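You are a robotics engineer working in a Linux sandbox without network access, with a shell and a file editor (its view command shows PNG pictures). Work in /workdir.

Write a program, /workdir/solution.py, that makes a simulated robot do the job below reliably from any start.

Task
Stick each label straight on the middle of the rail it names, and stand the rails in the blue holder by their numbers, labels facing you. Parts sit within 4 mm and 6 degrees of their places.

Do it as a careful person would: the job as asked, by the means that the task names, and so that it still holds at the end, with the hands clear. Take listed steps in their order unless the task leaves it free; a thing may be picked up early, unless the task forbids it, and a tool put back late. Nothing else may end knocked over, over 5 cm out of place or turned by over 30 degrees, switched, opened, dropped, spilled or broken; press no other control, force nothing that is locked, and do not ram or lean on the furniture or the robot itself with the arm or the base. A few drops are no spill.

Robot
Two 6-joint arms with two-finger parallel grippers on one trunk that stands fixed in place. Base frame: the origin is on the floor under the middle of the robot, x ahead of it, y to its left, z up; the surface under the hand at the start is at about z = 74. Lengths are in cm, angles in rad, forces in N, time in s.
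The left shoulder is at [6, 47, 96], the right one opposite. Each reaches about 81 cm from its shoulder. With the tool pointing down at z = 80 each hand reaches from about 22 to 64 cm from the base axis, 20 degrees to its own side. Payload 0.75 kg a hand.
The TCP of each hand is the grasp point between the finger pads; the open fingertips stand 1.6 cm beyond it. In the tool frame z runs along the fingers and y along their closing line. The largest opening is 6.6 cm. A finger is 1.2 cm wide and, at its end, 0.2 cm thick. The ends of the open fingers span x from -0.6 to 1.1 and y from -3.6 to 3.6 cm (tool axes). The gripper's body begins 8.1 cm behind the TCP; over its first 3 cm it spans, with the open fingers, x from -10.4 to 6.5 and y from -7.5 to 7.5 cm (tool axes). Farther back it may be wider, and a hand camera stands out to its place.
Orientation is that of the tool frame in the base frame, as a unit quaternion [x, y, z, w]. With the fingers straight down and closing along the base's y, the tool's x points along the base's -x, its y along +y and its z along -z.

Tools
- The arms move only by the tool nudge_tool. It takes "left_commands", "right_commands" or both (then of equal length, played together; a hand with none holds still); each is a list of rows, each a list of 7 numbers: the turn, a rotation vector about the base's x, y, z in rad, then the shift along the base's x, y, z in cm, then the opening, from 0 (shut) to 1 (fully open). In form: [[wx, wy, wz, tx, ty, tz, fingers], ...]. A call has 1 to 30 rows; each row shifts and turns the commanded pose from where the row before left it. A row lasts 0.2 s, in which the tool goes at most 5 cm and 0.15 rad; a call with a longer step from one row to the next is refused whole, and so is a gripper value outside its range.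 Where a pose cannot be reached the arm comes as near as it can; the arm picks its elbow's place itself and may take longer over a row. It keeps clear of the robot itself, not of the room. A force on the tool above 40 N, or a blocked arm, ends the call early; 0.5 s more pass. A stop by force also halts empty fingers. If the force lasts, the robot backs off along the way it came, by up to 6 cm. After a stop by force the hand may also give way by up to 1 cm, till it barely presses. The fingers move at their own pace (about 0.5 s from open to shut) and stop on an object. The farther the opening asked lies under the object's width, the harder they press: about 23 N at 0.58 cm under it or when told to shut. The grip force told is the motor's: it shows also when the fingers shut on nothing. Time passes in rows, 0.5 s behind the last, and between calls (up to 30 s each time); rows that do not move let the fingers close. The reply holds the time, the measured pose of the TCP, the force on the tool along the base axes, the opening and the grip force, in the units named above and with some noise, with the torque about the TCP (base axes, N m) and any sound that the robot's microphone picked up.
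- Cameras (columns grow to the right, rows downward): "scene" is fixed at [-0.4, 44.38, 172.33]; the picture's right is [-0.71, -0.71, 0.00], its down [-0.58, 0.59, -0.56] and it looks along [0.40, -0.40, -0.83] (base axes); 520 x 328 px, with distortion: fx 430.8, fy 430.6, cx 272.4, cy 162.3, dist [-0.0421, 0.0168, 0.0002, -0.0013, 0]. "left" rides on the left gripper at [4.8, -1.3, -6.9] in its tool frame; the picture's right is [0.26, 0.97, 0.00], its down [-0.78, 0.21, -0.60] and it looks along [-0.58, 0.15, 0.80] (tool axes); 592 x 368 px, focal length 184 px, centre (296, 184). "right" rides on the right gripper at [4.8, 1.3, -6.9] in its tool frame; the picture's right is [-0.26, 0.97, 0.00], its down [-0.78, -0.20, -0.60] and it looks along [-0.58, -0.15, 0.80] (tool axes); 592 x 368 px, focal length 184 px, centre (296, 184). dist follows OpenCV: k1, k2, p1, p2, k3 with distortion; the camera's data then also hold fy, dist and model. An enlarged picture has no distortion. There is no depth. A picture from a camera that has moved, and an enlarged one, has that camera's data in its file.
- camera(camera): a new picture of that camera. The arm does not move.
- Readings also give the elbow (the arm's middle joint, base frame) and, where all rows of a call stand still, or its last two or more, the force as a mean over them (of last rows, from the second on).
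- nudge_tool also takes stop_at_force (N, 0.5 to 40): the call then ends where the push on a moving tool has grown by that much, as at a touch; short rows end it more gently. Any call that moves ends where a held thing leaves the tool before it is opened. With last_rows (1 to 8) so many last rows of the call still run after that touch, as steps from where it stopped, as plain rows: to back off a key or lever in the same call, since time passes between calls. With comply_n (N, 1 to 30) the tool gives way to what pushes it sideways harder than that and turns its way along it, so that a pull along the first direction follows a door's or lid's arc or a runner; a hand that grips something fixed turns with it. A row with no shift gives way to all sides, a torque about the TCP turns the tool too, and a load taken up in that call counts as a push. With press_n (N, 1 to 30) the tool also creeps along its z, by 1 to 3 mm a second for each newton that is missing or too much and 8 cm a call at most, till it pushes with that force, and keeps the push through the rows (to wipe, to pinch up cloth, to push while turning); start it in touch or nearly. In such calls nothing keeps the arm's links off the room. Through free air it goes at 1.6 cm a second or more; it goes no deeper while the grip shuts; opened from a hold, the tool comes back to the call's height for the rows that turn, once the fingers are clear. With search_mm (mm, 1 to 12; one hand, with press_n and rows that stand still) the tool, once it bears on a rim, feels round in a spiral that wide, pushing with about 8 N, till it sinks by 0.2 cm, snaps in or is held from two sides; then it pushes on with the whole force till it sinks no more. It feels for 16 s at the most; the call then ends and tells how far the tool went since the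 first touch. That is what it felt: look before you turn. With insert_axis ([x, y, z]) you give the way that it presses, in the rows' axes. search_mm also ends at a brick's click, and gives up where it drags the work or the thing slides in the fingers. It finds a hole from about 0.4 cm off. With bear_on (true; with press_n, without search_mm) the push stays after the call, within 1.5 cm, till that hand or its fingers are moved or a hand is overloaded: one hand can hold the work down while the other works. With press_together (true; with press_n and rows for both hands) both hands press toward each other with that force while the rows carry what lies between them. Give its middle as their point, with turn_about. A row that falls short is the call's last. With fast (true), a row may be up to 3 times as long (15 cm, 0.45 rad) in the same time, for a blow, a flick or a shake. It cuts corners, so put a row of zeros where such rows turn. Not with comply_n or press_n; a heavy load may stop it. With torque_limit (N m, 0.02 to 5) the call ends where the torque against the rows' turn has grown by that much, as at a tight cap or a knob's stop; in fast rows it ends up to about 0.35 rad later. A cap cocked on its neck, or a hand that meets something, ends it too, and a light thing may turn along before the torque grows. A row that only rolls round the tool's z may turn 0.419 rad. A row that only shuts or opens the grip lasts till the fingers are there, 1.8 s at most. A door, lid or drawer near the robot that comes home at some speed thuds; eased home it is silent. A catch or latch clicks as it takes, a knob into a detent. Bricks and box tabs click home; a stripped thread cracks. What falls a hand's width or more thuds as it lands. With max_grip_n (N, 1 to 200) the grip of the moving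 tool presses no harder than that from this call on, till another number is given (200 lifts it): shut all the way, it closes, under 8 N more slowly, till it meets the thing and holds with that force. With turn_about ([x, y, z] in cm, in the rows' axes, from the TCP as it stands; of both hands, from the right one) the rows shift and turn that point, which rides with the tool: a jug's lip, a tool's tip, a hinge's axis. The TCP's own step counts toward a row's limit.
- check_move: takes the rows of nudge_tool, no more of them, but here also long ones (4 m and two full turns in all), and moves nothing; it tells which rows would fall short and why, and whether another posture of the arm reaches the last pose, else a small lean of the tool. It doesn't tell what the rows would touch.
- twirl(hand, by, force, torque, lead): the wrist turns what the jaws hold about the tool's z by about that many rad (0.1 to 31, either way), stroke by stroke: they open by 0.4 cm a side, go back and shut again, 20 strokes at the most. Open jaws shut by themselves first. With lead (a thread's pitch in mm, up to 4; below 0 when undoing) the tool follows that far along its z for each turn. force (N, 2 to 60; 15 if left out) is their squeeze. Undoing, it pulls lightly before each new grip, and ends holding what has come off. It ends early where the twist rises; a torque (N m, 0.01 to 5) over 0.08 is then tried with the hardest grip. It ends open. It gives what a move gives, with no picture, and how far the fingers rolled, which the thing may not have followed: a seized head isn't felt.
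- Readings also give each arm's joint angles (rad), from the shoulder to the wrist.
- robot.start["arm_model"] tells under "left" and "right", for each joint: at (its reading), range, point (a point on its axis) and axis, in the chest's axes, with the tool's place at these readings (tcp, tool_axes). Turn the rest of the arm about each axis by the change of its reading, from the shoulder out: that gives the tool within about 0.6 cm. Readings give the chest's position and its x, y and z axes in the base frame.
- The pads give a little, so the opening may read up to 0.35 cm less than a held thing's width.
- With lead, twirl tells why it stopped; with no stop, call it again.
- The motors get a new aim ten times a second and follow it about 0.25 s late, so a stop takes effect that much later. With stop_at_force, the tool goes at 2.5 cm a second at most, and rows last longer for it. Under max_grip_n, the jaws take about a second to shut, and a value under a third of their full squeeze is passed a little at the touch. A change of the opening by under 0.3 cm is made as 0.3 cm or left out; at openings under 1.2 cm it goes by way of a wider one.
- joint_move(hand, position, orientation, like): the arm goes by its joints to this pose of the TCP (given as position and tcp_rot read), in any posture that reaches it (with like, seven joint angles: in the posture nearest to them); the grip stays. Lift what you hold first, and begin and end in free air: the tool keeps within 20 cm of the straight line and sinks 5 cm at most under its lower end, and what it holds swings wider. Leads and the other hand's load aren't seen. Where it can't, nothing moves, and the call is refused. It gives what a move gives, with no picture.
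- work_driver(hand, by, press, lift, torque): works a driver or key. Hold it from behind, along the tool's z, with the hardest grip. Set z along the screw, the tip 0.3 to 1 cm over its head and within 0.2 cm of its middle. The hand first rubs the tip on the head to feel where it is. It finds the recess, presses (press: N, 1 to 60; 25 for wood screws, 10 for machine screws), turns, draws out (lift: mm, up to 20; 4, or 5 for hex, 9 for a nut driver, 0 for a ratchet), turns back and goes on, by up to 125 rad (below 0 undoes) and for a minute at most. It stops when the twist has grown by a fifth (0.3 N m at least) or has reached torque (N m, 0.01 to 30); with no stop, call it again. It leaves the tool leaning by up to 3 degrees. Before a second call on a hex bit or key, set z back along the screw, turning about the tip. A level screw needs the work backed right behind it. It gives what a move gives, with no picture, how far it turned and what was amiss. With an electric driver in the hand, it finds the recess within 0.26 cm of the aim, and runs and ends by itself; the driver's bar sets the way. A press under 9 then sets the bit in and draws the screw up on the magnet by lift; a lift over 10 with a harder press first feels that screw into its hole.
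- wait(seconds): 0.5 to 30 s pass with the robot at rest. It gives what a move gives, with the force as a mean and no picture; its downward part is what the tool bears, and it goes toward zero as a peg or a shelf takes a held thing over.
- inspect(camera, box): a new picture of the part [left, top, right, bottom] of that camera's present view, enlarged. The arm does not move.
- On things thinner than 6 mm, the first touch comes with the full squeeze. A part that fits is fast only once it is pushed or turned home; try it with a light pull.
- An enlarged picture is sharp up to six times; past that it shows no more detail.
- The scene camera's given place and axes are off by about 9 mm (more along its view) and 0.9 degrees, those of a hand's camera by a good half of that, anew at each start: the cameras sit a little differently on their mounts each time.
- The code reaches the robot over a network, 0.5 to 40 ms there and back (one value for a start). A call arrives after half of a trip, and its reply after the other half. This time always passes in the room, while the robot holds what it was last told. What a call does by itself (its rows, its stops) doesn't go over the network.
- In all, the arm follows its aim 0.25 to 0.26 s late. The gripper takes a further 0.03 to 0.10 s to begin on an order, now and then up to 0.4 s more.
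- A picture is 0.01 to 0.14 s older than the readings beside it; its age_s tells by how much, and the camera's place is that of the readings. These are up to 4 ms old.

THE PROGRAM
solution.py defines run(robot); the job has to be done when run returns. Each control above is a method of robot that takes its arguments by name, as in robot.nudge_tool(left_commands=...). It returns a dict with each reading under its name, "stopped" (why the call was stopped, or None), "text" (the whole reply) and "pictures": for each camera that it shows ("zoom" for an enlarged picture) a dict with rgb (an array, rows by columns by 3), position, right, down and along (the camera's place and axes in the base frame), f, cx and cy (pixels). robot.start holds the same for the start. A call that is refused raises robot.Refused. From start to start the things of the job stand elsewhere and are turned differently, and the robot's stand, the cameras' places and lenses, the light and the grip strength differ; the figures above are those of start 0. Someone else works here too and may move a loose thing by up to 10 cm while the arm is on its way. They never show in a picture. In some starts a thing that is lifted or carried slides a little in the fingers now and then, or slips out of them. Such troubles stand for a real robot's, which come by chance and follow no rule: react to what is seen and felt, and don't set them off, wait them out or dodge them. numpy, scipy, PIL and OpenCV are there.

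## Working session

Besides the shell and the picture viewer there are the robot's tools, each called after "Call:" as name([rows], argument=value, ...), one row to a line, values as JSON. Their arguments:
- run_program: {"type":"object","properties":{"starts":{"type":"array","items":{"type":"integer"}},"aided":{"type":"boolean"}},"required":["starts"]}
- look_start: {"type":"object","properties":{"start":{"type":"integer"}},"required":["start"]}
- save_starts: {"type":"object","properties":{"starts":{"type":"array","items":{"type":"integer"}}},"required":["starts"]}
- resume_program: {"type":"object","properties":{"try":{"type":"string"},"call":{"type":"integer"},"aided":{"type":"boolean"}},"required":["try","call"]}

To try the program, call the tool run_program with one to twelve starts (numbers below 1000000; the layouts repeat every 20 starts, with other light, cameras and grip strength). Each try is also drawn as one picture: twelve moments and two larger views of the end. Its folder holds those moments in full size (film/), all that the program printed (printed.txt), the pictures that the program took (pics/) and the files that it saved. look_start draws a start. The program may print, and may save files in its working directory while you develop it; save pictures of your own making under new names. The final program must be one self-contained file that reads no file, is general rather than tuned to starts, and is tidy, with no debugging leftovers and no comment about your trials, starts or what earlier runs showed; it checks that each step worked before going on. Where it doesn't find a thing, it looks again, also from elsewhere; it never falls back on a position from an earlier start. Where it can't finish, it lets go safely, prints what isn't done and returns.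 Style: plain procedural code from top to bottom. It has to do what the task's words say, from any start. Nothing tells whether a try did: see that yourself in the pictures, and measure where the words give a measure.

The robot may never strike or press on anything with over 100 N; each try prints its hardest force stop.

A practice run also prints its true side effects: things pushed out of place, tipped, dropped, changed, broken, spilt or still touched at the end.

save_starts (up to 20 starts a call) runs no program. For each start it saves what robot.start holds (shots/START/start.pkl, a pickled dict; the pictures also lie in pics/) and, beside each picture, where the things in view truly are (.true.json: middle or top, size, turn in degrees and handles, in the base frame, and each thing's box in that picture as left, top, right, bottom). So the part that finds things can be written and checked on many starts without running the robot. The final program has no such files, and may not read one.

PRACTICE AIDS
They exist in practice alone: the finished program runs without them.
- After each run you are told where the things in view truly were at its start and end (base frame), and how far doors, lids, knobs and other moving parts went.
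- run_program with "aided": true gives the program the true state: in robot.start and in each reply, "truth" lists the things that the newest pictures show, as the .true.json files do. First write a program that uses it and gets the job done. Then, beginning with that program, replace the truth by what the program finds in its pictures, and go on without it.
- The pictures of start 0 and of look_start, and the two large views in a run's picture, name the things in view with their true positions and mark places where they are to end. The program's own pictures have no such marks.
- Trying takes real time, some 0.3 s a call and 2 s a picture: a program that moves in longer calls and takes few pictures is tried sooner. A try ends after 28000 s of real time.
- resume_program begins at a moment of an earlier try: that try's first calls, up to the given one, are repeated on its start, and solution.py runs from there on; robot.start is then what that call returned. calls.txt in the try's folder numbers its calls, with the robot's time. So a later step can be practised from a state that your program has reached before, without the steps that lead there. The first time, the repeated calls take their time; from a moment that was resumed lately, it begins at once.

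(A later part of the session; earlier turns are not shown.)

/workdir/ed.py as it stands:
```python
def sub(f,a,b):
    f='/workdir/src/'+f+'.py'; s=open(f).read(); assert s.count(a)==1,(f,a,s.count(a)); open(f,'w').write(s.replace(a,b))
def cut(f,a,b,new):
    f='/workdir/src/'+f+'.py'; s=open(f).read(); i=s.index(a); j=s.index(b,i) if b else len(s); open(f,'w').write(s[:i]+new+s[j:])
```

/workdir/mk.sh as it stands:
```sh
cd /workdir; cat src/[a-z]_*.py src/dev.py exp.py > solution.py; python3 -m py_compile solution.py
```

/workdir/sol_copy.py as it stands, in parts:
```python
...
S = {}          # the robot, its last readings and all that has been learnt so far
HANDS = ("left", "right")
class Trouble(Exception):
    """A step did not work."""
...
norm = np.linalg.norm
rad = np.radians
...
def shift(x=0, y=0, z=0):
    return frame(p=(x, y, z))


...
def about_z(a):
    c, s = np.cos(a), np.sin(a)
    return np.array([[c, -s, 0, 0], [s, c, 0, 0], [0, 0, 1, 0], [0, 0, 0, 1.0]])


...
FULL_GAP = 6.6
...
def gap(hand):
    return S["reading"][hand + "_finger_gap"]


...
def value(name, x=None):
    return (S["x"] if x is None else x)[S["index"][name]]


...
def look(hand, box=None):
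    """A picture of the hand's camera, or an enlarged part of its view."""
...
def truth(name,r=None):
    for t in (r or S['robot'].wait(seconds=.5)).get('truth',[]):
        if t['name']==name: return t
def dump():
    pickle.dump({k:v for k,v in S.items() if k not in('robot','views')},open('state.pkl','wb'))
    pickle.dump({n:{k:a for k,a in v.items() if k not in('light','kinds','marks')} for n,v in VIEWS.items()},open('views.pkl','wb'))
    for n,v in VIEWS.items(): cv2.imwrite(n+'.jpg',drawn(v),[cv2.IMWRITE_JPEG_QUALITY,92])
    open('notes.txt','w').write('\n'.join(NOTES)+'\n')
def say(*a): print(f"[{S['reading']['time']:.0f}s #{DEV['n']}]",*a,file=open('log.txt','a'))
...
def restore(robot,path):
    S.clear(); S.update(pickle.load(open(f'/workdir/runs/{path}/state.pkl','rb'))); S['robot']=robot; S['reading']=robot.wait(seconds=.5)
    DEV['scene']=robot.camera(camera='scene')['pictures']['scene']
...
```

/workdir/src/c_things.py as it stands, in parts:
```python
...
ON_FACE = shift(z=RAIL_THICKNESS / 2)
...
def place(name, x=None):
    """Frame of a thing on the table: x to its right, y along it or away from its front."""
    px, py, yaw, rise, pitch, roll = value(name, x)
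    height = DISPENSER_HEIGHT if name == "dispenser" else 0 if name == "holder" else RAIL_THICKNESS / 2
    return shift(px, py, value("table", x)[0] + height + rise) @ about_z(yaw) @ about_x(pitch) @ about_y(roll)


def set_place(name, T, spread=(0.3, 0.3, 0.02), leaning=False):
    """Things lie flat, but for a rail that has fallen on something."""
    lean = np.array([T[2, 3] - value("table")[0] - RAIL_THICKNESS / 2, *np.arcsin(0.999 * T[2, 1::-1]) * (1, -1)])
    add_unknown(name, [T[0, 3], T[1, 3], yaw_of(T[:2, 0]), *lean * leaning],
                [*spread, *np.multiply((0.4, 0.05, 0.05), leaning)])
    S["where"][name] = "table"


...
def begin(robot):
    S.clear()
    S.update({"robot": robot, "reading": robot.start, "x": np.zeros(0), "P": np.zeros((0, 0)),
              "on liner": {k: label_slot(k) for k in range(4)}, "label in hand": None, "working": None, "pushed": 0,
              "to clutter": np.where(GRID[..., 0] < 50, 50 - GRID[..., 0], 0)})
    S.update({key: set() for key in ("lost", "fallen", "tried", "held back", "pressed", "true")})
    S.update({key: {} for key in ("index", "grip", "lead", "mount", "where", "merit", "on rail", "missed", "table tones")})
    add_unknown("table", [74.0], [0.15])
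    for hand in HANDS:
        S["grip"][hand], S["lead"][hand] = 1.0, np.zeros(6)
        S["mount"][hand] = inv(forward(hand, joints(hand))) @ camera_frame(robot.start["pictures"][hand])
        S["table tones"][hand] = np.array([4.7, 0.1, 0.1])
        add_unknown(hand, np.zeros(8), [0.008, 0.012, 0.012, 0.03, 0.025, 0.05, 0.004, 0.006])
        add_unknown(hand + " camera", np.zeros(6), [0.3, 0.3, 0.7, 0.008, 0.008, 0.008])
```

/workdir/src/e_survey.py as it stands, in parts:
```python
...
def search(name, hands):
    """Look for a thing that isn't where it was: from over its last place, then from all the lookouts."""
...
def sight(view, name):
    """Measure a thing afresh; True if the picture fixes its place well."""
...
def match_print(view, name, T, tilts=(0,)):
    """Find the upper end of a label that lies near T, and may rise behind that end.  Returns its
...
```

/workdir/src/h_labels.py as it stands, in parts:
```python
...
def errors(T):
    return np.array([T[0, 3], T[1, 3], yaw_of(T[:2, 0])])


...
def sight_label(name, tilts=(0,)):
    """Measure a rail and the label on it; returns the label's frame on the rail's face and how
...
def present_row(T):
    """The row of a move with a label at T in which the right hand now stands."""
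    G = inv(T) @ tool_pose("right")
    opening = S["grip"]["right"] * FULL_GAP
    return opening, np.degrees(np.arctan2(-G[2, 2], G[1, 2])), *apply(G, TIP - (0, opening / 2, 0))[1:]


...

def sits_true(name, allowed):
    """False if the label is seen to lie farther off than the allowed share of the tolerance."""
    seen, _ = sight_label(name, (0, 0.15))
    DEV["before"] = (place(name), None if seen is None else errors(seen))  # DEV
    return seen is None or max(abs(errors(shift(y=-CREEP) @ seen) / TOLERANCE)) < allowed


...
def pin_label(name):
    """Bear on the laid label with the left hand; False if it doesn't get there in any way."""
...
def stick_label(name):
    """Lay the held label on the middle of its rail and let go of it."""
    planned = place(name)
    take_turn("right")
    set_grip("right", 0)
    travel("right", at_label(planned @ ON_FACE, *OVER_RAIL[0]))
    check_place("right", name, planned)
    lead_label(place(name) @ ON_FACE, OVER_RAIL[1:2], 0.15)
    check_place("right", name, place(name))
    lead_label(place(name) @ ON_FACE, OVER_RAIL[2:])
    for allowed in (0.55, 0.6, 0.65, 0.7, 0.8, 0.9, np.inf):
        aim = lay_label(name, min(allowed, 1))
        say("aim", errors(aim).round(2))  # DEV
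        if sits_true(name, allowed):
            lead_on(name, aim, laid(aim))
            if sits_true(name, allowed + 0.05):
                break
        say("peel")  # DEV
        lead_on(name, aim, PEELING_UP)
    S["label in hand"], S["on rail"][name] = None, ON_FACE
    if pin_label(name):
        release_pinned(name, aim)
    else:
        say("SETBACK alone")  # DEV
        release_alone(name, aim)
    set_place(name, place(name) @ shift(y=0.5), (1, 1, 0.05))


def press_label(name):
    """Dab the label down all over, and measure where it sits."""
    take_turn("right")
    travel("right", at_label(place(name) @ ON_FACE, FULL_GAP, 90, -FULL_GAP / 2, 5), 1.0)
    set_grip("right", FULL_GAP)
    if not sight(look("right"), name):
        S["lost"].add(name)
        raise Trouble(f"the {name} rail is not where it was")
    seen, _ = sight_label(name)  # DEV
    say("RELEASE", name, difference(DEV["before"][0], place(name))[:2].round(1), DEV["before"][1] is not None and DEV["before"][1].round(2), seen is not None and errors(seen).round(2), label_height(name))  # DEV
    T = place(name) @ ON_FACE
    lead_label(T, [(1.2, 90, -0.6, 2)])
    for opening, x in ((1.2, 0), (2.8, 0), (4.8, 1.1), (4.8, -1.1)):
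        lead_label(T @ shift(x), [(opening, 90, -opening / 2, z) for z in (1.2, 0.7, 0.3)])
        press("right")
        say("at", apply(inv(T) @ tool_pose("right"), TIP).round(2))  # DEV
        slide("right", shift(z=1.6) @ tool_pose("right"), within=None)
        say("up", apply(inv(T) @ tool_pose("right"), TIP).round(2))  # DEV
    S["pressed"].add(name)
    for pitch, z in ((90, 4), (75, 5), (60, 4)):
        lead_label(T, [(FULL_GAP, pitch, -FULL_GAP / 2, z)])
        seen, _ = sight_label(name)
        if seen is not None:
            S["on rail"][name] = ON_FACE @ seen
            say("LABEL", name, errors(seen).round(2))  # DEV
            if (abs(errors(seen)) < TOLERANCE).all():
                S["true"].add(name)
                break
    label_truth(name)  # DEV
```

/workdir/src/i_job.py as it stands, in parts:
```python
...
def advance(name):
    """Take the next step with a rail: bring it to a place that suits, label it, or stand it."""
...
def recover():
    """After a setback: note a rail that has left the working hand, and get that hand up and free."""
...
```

Call:
run_program(starts=[413], aided=true)

```text
start 413: the program crashed; ended at 117 s after 61 calls; force stops 0; side effects: none; picture: runs/199_start413/film.png
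truly, at the start (base frame, cm): walnut rail middle [45.9, 2.1, 74.9], turned -90.0 degrees; walnut rail label middle [49.4, -55.0, 81.6], turned -70.0 degrees; white rail middle [57.2, 26.4, 74.9], turned -118.0 degrees; white rail label middle [45.3, -43.8, 81.6], turned -70.0 degrees; oak rail middle [34.2, 14.1, 74.9], turned 77.0 degrees; oak rail label middle [51.5, -60.7, 81.6], turned -70.0 degrees; grey rail middle [39.1, -6.4, 74.9], turned -85.0 degrees; grey rail label middle [47.4, -49.4, 81.6], turned -70.0 degrees; labelling leaflet middle [74.7, -9.7, 87.3], turned -85.0 degrees; part label dispenser middle [52.3, -50.8, 77.7], turned -70.0 degrees
truly, at the end (base frame, cm): walnut rail middle [45.9, 2.1, 74.9], turned -90.0 degrees; walnut rail label middle [49.4, -55.0, 81.6], turned -70.0 degrees; white rail middle [57.2, 26.4, 74.9], turned -118.0 degrees; white rail label middle [45.3, -43.8, 81.6], turned -70.0 degrees; oak rail middle [34.2, 14.1, 74.9], turned 77.0 degrees; oak rail label middle [51.5, -60.7, 81.6], turned -70.0 degrees; grey rail middle [39.1, -6.4, 74.9], turned -85.0 degrees; grey rail label middle [47.4, -49.4, 81.6], turned -70.0 degrees; part label dispenser middle [52.3, -50.8, 77.7], turned -70.0 degrees; label roll box middle [83.0, -64.0, 77.5], turned -85.0 degrees
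```

```bash
cd /workdir && cat > e2.py <<'EOF'
from ed import *
sub('h_labels','''    if not sight(look("right"), name):
        S["lost"].add(name)
        raise Trouble(f"the {name} rail is not where it was")
    seen, _ = sight_label(name)  # DEV
''','''    check_release(name)
    seen, _ = sight_label(name)  # DEV
''')
sub('h_labels','''def press_label(name):''','''def check_release(name):
    """The rail has to lie where it was, and the label on it: one that isn't seen there is still on a finger."""
    view = look("right")
    if not sight(view, name):
        S["lost"].add(name)
        raise Trouble(f"the {name} rail is not where it was")
    if name not in S["clinging"] and match_print(view, name, place(name) @ ON_FACE, (0, 0.15)) is None:
        S["clinging"].add(name)
        S["label in hand"] = name
        del S["on rail"][name]
        raise Trouble(f"the {name} label came along with the fingers")


def press_label(name):''')
sub('h_labels','''    if pin_label(name):
        release_pinned''','''    if name not in S["clinging"] and pin_label(name):
        release_pinned''')
sub('c_things','''"held back", "pressed"''','''"held back", "clinging", "pressed"''')
EOF
python3 e2.py; cat > exp.py <<'EOF'
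def run(robot):
    restore(robot,'199_start413'); S['clinging']=set(); S['working']='right'; DEV['zoom']=True
    for h in HANDS: S['grip'][h]=gap(h)/FULL_GAP; S['lead'][h]=np.zeros(6)
    S['grip']['right']=0
    for n in ('grey','oak'): S['where'][n]='holder'; S['on rail'][n]=ON_FACE
    for n in ('grey','oak','white'): del S['on liner'][n]
    S['label in hand']='white'; r=robot.camera(camera='scene')
    for n in ('white','walnut'):
        t=truth(n+' rail',r); set_place(n,shift(*t['centre'])@about_z(rad(t['yaw'])),(.5,.5,.05)); print(t)
    search('white',['right']); print(value('white'))
    for k in range(4):
        try: advance('white')
        except Trouble as t: say('SETBACK',t); recover()
        if 'white' in S['pressed']: break
    dump(); print(open('log.txt').read()[-6000:])
EOF
bash mk.sh
```

```text
(no output)
```

Call:
resume_program(try="191_start413", call=536, aided=true)

```text
start 413: the program ran to its end; ended at 864 s after 136 calls; force stops 1, the hardest at 50 N; side effects: none; picture: runs/200_start413/film.png
truly, at the start (base frame, cm): walnut rail middle [45.9, 2.1, 74.9], turned -90.0 degrees; walnut rail label middle [49.4, -55.0, 81.6], turned -70.0 degrees; white rail middle [57.2, 26.4, 74.9], turned -118.0 degrees; white rail label middle [45.3, -43.8, 81.6], turned -70.0 degrees; oak rail middle [34.2, 14.1, 74.9], turned 77.0 degrees; oak rail label middle [51.5, -60.7, 81.6], turned -70.0 degrees; grey rail middle [39.1, -6.4, 74.9], turned -85.0 degrees; grey rail label middle [47.4, -49.4, 81.6], turned -70.0 degrees; labelling leaflet middle [74.7, -9.7, 87.3], turned -85.0 degrees; part label dispenser middle [52.3, -50.8, 77.7], turned -70.0 degrees
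truly, at the end (base frame, cm): walnut rail middle [45.9, 2.1, 74.9], turned -90.0 degrees; walnut rail label middle [49.3, -55.1, 81.5], turned -70.0 degrees; white rail middle [34.0, -17.1, 74.9], turned -164.0 degrees; white rail label middle [27.2, -23.1, 74.0], turned -69.0 degrees; oak rail middle [52.0, -21.7, 83.8], turned -90.0 degrees; oak rail label middle [51.1, -21.6, 83.9], turned -90.0 degrees; grey rail middle [52.0, -28.9, 82.3], turned -90.0 degrees; grey rail label middle [51.1, -29.0, 82.4], turned -90.0 degrees; part label dispenser middle [52.2, -50.8, 77.7], turned -70.0 degrees; labelling leaflet middle [74.7, -9.7, 87.3], turned -85.0 degrees
6])
[774s #13] SETBACK pin 26 [-0.11  0.37  1.56] [-1.086  0.944  1.199 -0.698  0.262 -0.754] gap: 0.0
right_grip_force: 24.8
right_joint angles: [0.464, 0.532, 0.0, 2.044, 1.122, 0.799, -0.824]
right_elbow: [24.22, -37.88, 118.81]
left joints allow a turn about the tool's z of: [3.84, -2.269]
chest position: [-0.01, 0.0, 96.01]
chest axes: [[1.0, 0.0, 0.0], [0.0, 1.0, 0.0], [0.0, 0.0, 1.0]]
[796s #13] dab [ 33.52 -14.06  77.12] [-5.3, 9.6, 8.2] gap 0.0 22.3  
[796s #13] pin [-0.08  0.4   0.14]
[796s #13] zoom 1 pinned
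[802s #13] rt -23,12|r0 0,h14,t14; -26,8|r-1 -1,h10,t4; -27,7|r-1 -2,h9,t1; -26,7|r-8 -1,h8,t1; -49,14|r-20 -26,h16,t13;
[802s #13] zoom 2 off
[814s #14] match white [ 0.87 -1.32] [10.3  0. ] 0.8
[814s #15] match white [ 0.87 -1.3 ] [10.2  0. ] 0.81
[814s #15] tip [ 0.84 -1.62  4.55] ('rail true-est', [-0.38, -0.15], [33.5, -17.4], 'label', [0.9, -0.48, 3.4])
[814s #15] RELEASE white [-0.9 -1.7] [0.1  0.13 0.  ] [ 1.4  -1.26  0.18] 5.1
[822s #15] STOP row 1 (right hand): 50 N (the re [ 34.6 -16.8  79.1] 1.24 follow<slide<lead_label<press_label<advance<run
[822s #15] SETBACK the fingers met something at the label
[827s #16] match white [-0.92 -1.64] [ 2.5 21.3] 0.28
[827s #16] SETBACK the white label came along with the fingers
[838s #17] check white [ 0.07 -0.07  0.  ] True
[840s #18] check white [ 0.   -0.04 -0.  ] True
[843s #19] match white [-0.83  1.6 ] [-4.5 28.3] 0.13
[843s #19] tip [-0.03 -0.91  3.2 ] ('rail true-est', [-0.37, -0.04], [34.0, -17.1], 'label', [-8.22, -3.83, -0.9])
[845s #20] match white [-0.83  0.62] [-4.9 24.6] 0.12
[845s #20] tip [ 0.12 -1.15  2.83] ('rail true-est', [-0.36, -0.03], [34.0, -17.1], 'label', [-8.22, -3.83, -0.9])
[848s #21] match white [-0.84 -0.37] [-4.  19.2] 0.12
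[848s #21] tip [-0.11 -1.22  2.41] ('rail true-est', [-0.37, -0.02], [34.0, -17.1], 'label', [-8.22, -3.84, -0.9])
[850s #22] match white [-0.91 -1.1 ] [-7.1 48.4] 0.14
[850s #22] tip [-0.02 -1.47  1.95] ('rail true-est', [-0.38, -0.01], [34.0, -17.1], 'label', [-8.22, -3.82, -0.9])
[852s #23] match white [-0.8   1.36] [-5.1 20.5] 0.11
[852s #23] tip [ 0.01 -1.62  1.52] ('rail true-est', [-0.38, -0.02], [34.0, -17.1], 'label', [-8.22, -3.83, -0.9])
[854s #24] match white [-0.82  1.29] [-3.3 11.6] 0.11
[854s #24] tip [ 0.05 -1.61  1.08] ('rail true-est', [-0.36, 0.0], [34.0, -17.1], 'label', [-8.22, -3.83, -0.9])
[854s #24] SETBACK the white label is not in the fingers
[857s #24] SETBACK the white label doesn't stand out from the dispenser
```

```bash
cd /workdir && cat > e2.py <<'EOF'
from ed import *
sub('h_labels','''    if name not in S["clinging"] and match_print(view, name, place(name) @ ON_FACE, (0, 0.15)) is None:
''','''    off = match_print(view, name, place(name) @ ON_FACE, (0, 0.15))
    if name not in S["clinging"] and (off is None or norm(off[:2]) > 1.2):
''')
EOF
python3 e2.py; sed -i 's/\[-6000:\]/[-3000:]/' exp.py; sed -i "s/S\['clinging'\]=set()/S['clinging']={'white'}/" exp.py; bash mk.sh; python3 -c "
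import cv2,numpy as np
d='runs/200_start413/'; cv2.imwrite('o.png',np.hstack([cv2.resize(cv2.imread(d+n+'.png'),(400,250)) for n in ('z01','z01s','z02','z02s')]))"; grep -h "RELEASE" runs/18[3-9]_*/log.txt | python3 -c "
import sys,re,numpy as np
v=[np.array(re.findall(r'\[([^\]]*)\]',l)[-1].split(),float) for l in sys.stdin]; v=np.array(v); print(abs(v).max(0))"
```

```text
[0.25 0.24 0.04]
```

View /workdir/o.png

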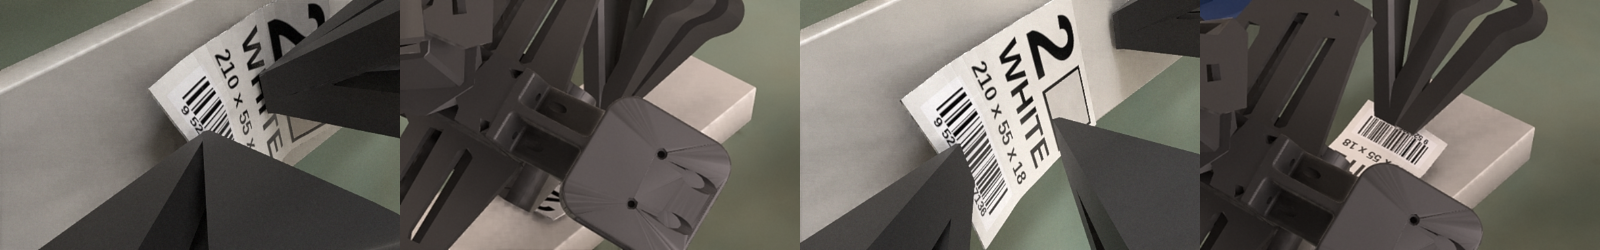

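Call:
resume_program(try="191_start413", call=536, aided=true)

```text
start 413: the program ran to its end; ended at 811 s after 99 calls; force stops 0; side effects: none; picture: runs/201_start413/film.png
truly, at the start (base frame, cm): walnut rail middle [45.9, 2.1, 74.9], turned -90.0 degrees; walnut rail label middle [49.4, -55.0, 81.6], turned -70.0 degrees; white rail middle [57.2, 26.4, 74.9], turned -118.0 degrees; white rail label middle [45.3, -43.8, 81.6], turned -70.0 degrees; oak rail middle [34.2, 14.1, 74.9], turned 77.0 degrees; oak rail label middle [51.5, -60.7, 81.6], turned -70.0 degrees; grey rail middle [39.1, -6.4, 74.9], turned -85.0 degrees; grey rail label middle [47.4, -49.4, 81.6], turned -70.0 degrees; labelling leaflet middle [74.7, -9.7, 87.3], turned -85.0 degrees; part label dispenser middle [52.3, -50.8, 77.7], turned -70.0 degrees
truly, at the end (base frame, cm): walnut rail middle [45.9, 2.1, 74.9], turned -90.0 degrees; walnut rail label middle [49.3, -55.1, 81.5], turned -70.0 degrees; white rail middle [34.1, -15.9, 74.9], turned -164.0 degrees; white rail label middle [34.0, -16.0, 75.8], turned 16.0 degrees; oak rail middle [52.0, -21.7, 83.8], turned -90.0 degrees; oak rail label middle [51.1, -21.6, 83.9], turned -90.0 degrees; grey rail middle [52.0, -28.9, 82.3], turned -90.0 degrees; grey rail label middle [51.1, -29.0, 82.4], turned -90.0 degrees; part label dispenser middle [52.2, -50.8, 77.7], turned -70.0 degrees; labelling leaflet middle [74.7, -9.7, 87.3], turned -85.0 degrees
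', [-0.02, 0.32, 2.0])
[752s #8] match white [-0.14  0.31] [ 0.5 10. ] 0.95
[752s #8] tip [-0.35 -1.9   1.55] ('rail true-est', [-0.44, -0.13], [33.9, -15.5], 'label', [-0.21, 0.37, 1.8])
[754s #9] match white [-0.05  0.14] [ 0.5 11.5] 0.95
[754s #9] tip [-0.29 -2.04  1.58] ('rail true-est', [-0.45, -0.11], [33.9, -15.5], 'label', [-0.07, 0.12, 1.8])
[757s #10] match white [0.03 0.13] [-0.8  4.7] 0.95
[757s #10] tip [-0.23 -2.2   1.22] ('rail true-est', [-0.41, -0.1], [33.9, -15.5], 'label', [-0.1, 0.03, 1.6])
[757s #10] aim [-0.21 -0.05 -0.03]
[757s #11] match white [0.02 0.13] [-0.5  4.6] 0.95
[757s #11] tip [-0.23 -2.2   1.22] ('rail true-est', [-0.39, -0.1], [33.9, -15.5], 'label', [-0.1, 0.03, 1.6])
[761s #12] match white [0.02 0.14] [-0.6  4.5] 0.95
[761s #12] tip [-0.23 -2.19  1.22] ('rail true-est', [-0.44, -0.08], [33.9, -15.5], 'label', [-0.07, 0.12, 1.6])
[761s #12] SETBACK alone
[778s #12] dab [ 34.64 -18.35  77.93] [4.7, 6.5, 4.1] gap 6.6 0.1  
[778s #12] rt -22,12|r0 1,h15,t11; -22,9|r-3 1,h11,t1; -23,8|r-3 -1,h10,t4; -23,7|r-3 -0,h9,t1; -23,6|r-4 1,h8,t1; -23,6|r-3 -1,h8,t0; -23,7|r-3 -1,h10,t0; -22,8|r-5 0,h11,t0; -21,9|r-10 1,h12,t0; -20,10|r-11 2,h14,t1; -20,9|r-12 1,h14,t1; -28,0^2,1|r-15 -0,h1,t0; -29,2^7,1|r-17 -1,h1,t0; -33,4^6,-0|r-17 -1,h1,t0; -35,7^6,1|r-17 -1,h1,t0; P-62,11^3,0|r-3 -1,h1,t0;
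[781s #13] match white [-0.14 -0.07] [0.2 1. ] 0.96
[781s #14] match white [-0.12 -0.08] [-0.2  0. ] 0.96
[781s #14] tip [-0.33 -3.07  4.76] ('rail true-est', [-0.31, -0.21], [34.1, -16.0], 'label', [-0.22, -0.04, 0.9])
[781s #14] RELEASE white [-0.1 -0.4] [-0.01  0.14 -0.01] [-0.13 -0.08 -0.  ] 0.1
[791s #14] dab [ 34.95 -15.47  77.44] [1.3, 0.4, 8.0] gap 1.21 0.7  
[791s #14] at [0.3  0.08 0.1 ]
[792s #14] up [ 0.19 -0.01  1.27]
[796s #14] dab [ 34.63 -15.75  77.39] [-4.2, -4.8, 7.5] gap 2.74 0.1  
[796s #14] at [-0.1  -0.12  0.06]
[797s #14] up [-0.27 -0.14  1.13]
[801s #14] dab [ 35.81 -15.19  77.4 ] [-3.1, -2.8, 9.6] gap 4.83 0.5  
[801s #14] at [1.2  0.11 0.07]
[802s #14] up [1.12 0.02 1.12]
[806s #14] dab [ 33.74 -15.92  77.36] [-4.3, -4.5, 8.1] gap 4.79 0.0  
[806s #14] at [-0.98 -0.03  0.03]
[807s #14] up [-0.98 -0.03  1.36]
[808s #15] match white [-0.12 -0.08] [-0.1  0. ] 0.95
[808s #15] tip [-0.22 -3.33  3.79] ('rail true-est', [-0.39, -0.17], [34.1, -15.9], 'label', [-0.12, -0.07, 0.9])
[808s #15] LABEL white [-0.13 -0.08 -0.  ]
[808s #15]    TRUE label on rail [0.12 0.07 0.9 ] 180.0 0 [75.8, 75.9] rail [34.1, -15.9, 74.9] -164.0
```

```bash
cd /workdir && sed -i "s/S\['clinging'\]={'white'}/S['clinging']=set()/; s/DEV\['zoom'\]=True/pass/; s/print(open('log.txt').read()\[-3000:\])/print(*[l[:200] for l in open('log.txt') if re.search('SETBACK|RELEASE|LABEL|TRUE|STOP|peel| rt ',l)])/" exp.py; sed -i 's/norm(off\[:2\]) > 1.2)/norm(off[:2]) > 1)/' src/h_labels.py; bash mk.sh
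```

```text
(no output)
```

Call:
resume_program(try="191_start413", call=536, aided=true)

```text
start 413: the program ran to its end; ended at 848 s after 119 calls; force stops 0; side effects: none; picture: runs/202_start413/film.png
truly, at the start (base frame, cm): walnut rail middle [45.9, 2.1, 74.9], turned -90.0 degrees; walnut rail label middle [49.4, -55.0, 81.6], turned -70.0 degrees; white rail middle [57.2, 26.4, 74.9], turned -118.0 degrees; white rail label middle [45.3, -43.8, 81.6], turned -70.0 degrees; oak rail middle [34.2, 14.1, 74.9], turned 77.0 degrees; oak rail label middle [51.5, -60.7, 81.6], turned -70.0 degrees; grey rail middle [39.1, -6.4, 74.9], turned -85.0 degrees; grey rail label middle [47.4, -49.4, 81.6], turned -70.0 degrees; labelling leaflet middle [74.7, -9.7, 87.3], turned -85.0 degrees; part label dispenser middle [52.3, -50.8, 77.7], turned -70.0 degrees
truly, at the end (base frame, cm): walnut rail middle [45.9, 2.1, 74.9], turned -90.0 degrees; walnut rail label middle [49.3, -55.1, 81.5], turned -70.0 degrees; white rail middle [33.9, -18.9, 74.9], turned -164.0 degrees; white rail label middle [35.6, -17.2, 75.8], turned 7.0 degrees; oak rail middle [52.0, -21.7, 83.8], turned -90.0 degrees; oak rail label middle [51.1, -21.6, 83.9], turned -90.0 degrees; grey rail middle [52.0, -28.9, 82.3], turned -90.0 degrees; grey rail label middle [51.1, -29.0, 82.4], turned -90.0 degrees; part label dispenser middle [52.2, -50.8, 77.7], turned -70.0 degrees; labelling leaflet middle [74.7, -9.7, 87.3], turned -85.0 degrees
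{'name': 'white rail', 'centre': [33.9, -15.5, 74.9], 'size': [5.5, 21.0, 1.8], 'yaw': -165.0, 'tilt': 0, 'foot_top_z': [74.0, 75.8]}
{'name': 'walnut rail', 'centre': [45.9, 2.1, 74.9], 'size': [5.5, 24.0, 1.8], 'yaw': -90.0, 'tilt': 0, 'foot_top_z': [74.0, 75.8]}
[ 34.21  -15.118  -2.877   0.      0.      0.   ]
[782s #12] rt -25,11|r0 -1,h14,t13; -26,9|r-1 -2,h11,t5; -27,7|r-1 -2,h9,t1; -27,6|r-8 -2,h8,t1; -35,13|r-29 -12,h15,t15;
 [794s #13] SETBACK the white label came along with the fingers
 [829s #24] SETBACK the white label is not in the fingers
 [832s #24] SETBACK the white label doesn't stand out from the dispenser
 [840s #24] SETBACK the white label doesn't stand out from the dispenser
```

```bash
cd /workdir && sed -n '/came along/,$p' runs/202_start413/log.txt | cut -c1-170 | head -16; python3 -c "
import cv2,numpy as np
d='runs/202_start413/'; cv2.imwrite('o.png',np.hstack([cv2.imread(d+n+'.jpg')[20:280,120:480] for n in ('013','014','015','016')]))"
```

```text
[794s #13] SETBACK the white label came along with the fingers
[806s #14] check white [ 0.07 -0.05 -0.  ] True
[808s #15] check white [-0.04 -0.06 -0.  ] True
[812s #16] match white [-0.87  0.81] [-6. 41.] 0.16
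[812s #16] tip [-0.08 -0.89  3.34] ('rail true-est', [-0.42, -0.11], [33.9, -18.9], 'label', [2.09, 1.18, 0.9])
[814s #17] match white [-0.86  0.29] [-4.4 29.8] 0.15
[814s #17] tip [ 0.02 -0.99  3.01] ('rail true-est', [-0.43, -0.11], [33.9, -18.9], 'label', [2.1, 1.18, 0.9])
[816s #18] match white [-0.95 -0.24] [-0.2 50.6] 0.14
[816s #18] tip [ 0.19 -1.19  2.71] ('rail true-est', [-0.41, -0.12], [33.9, -18.9], 'label', [2.1, 1.18, 0.9])
[818s #19] match white [ 0.4  -0.76] [ 7.4 48.8] 0.14
[818s #19] tip [ 0.08 -1.34  2.43] ('rail true-est', [-0.43, -0.11], [33.9, -18.9], 'label', [2.1, 1.18, 0.9])
[821s #20] match white [-0.88 -0.33] [-4.2 31.3] 0.14
[821s #20] tip [ 0.05 -1.48  2.14] ('rail true-est', [-0.43, -0.11], [33.9, -18.9], 'label', [2.1, 1.18, 0.9])
[823s #21] match white [-0.96 -1.81] [ 4.5 46.6] 0.14
[823s #21] tip [-0.   -1.47  1.96] ('rail true-est', [-0.43, -0.1], [33.9, -18.9], 'label', [2.1, 1.18, 0.9])
[825s #22] match white [ 0.5  -0.22] [13.5  0. ] 0.14
```

View /workdir/o.png

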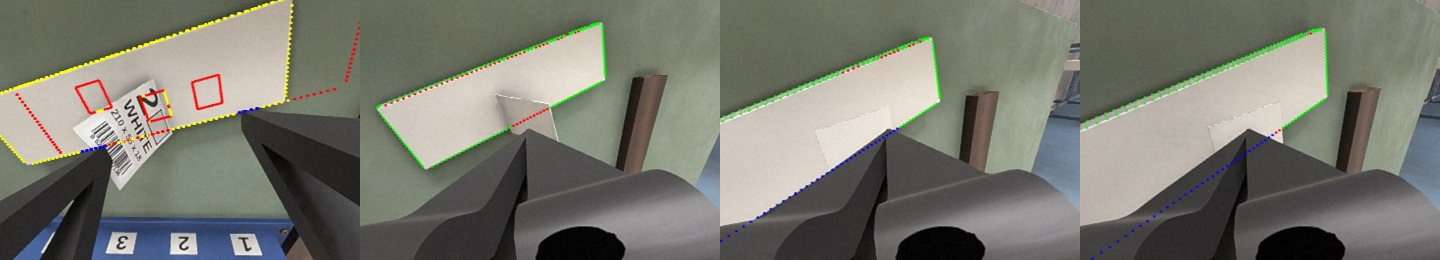

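```bash
cd /workdir && cat > an73.py <<'EOF'
import glob,re,numpy as np
out=[]
for d in sorted(glob.glob('runs/1[78]?_*')+glob.glob('runs/20[012]_*')):
    try: L=open(d+'/log.txt').read().split('\n')
    except: continue
    if int(d[5:8])<175: continue
    tr=[]
    for l in L:
        g=lambda k:np.array(re.findall(r'\[([^\]]*)\]',l)[k].split(),float)
        if '] match' in l: t=g(2)[1]; q=float(l.split()[-1])
        if '] tip' in l and q>.75: tr.append((g(1)[2],t))
        if '] check' in l or '] peel' in l: tr=[]
        if '] aim' in l and tr:
            a=np.array(tr); a=a[(a[:,1]>5)&(a[:,1]<25)]
            if len(a): out.append((g(1)[1],np.mean(a[:,0]-a[:,1]/20),tr[-1][0],d[5:]))
print(len(out))
A=np.array([o[:3] for o in out]); k=np.polyfit(A[:,0],A[:,2],1); print(k)
r=A[:,2]-np.polyval(k,A[:,0])
for i in np.argsort(r)[:14]: print(out[i][3],A[i].round(2),r[i].round(2))
EOF
python3 an73.py
```

```text
232
[-0.63893145  1.96863126]
202_start413 [-0.12  1.04  1.11] -0.94
200_start413 [-0.08  1.05  1.17] -0.85
201_start413 [-0.05  1.04  1.22] -0.78
177_start265 [0.28 1.7  1.11] -0.68
178_start269 [0.59 1.51 1.13] -0.46
178_start274 [0.47 1.36 1.21] -0.46
179_start291 [0.6  1.37 1.13] -0.46
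188_start309 [-1.04  2.35  2.29] -0.34
188_start305 [0.39 1.38 1.43] -0.29
178_start266 [0.53 1.43 1.35] -0.28
177_start264 [0.29 1.79 1.51] -0.27
177_start263 [0.58 1.27 1.36] -0.24
179_start289 [0.17 1.78 1.63] -0.23
189_start312 [0.52 1.42 1.41] -0.23
```

```bash
cd /workdir && cp src_old12/*.py src/ && cat > e2.py <<'EOF'
from ed import *
sub('h_labels','''def sits_true(''','''def caught_on_tip(name, aim):
    """Whether a label had to come lower, before it began to stick, than one held between the pads would.
    It is then caught on a fingertip, and would come along if that were drawn back."""
    return present_row(place(name) @ ON_FACE)[3] < 1.4 - 0.65 * aim[1, 3]


def sits_true(''')
sub('h_labels','''        say("aim", errors(aim).round(2))  # DEV
''','''        caught = caught_on_tip(name, aim)
        say("aim", errors(aim).round(2), caught)  # DEV
''')
sub('h_labels','''    if pin_label(name):
        release_pinned''','''    if not caught and pin_label(name):
        release_pinned''')
EOF
python3 e2.py; bash mk.sh
```

```text
(no output)
```

Call:
resume_program(try="191_start413", call=536, aided=true)

```text
start 413: the program ran to its end; ended at 805 s after 91 calls; force stops 0; side effects: none; picture: runs/203_start413/film.png
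truly, at the start (base frame, cm): walnut rail middle [45.9, 2.1, 74.9], turned -90.0 degrees; walnut rail label middle [49.4, -55.0, 81.6], turned -70.0 degrees; white rail middle [57.2, 26.4, 74.9], turned -118.0 degrees; white rail label middle [45.3, -43.8, 81.6], turned -70.0 degrees; oak rail middle [34.2, 14.1, 74.9], turned 77.0 degrees; oak rail label middle [51.5, -60.7, 81.6], turned -70.0 degrees; grey rail middle [39.1, -6.4, 74.9], turned -85.0 degrees; grey rail label middle [47.4, -49.4, 81.6], turned -70.0 degrees; labelling leaflet middle [74.7, -9.7, 87.3], turned -85.0 degrees; part label dispenser middle [52.3, -50.8, 77.7], turned -70.0 degrees
truly, at the end (base frame, cm): walnut rail middle [45.9, 2.1, 74.9], turned -90.0 degrees; walnut rail label middle [49.3, -55.1, 81.5], turned -70.0 degrees; white rail middle [33.6, -15.1, 74.9], turned -166.0 degrees; white rail label middle [33.4, -15.1, 75.8], turned 15.0 degrees; oak rail middle [52.0, -21.7, 83.8], turned -90.0 degrees; oak rail label middle [51.1, -21.6, 83.9], turned -90.0 degrees; grey rail middle [52.0, -28.9, 82.3], turned -90.0 degrees; grey rail label middle [51.1, -29.0, 82.4], turned -90.0 degrees; labelling leaflet middle [74.7, -9.7, 87.3], turned -85.0 degrees; part label dispenser middle [52.2, -50.8, 77.7], turned -70.0 degrees
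{'name': 'white rail', 'centre': [33.9, -15.5, 74.9], 'size': [5.5, 21.0, 1.8], 'yaw': -165.0, 'tilt': 0, 'foot_top_z': [74.0, 75.8]}
{'name': 'walnut rail', 'centre': [45.9, 2.1, 74.9], 'size': [5.5, 24.0, 1.8], 'yaw': -90.0, 'tilt': 0, 'foot_top_z': [74.0, 75.8]}
[ 34.204 -15.113  -2.878   0.      0.      0.   ]
[756s #10] SETBACK alone
 [772s #10] rt -21,12|r0 1,h14,t10; -21,8|r-4 1,h11,t1; -21,6|r-4 1,h9,t2; -21,6|r-4 1,h9,t2; -21,7|r-5 1,h9,t1; -21,8|r-6 2,h10,t0; -20,8|r-9 2,h11,t0; -20,9|r-11 1,h12,t0; -18,10|r-11 3,h14,t0; -27,0 [776s #12] RELEASE white [-0.5  0.5] [-0.13  0.17 -0.  ] [-0.1   0.03  0.01] 0.1
 [803s #13] LABEL white [-0.1   0.03  0.01]
 [803s #13]    TRUE label on rail [ 0.19 -0.05  0.9 ] 181.0 0 [75.8, 75.9] rail [33.6, -15.1, 74.9] -166.0
```

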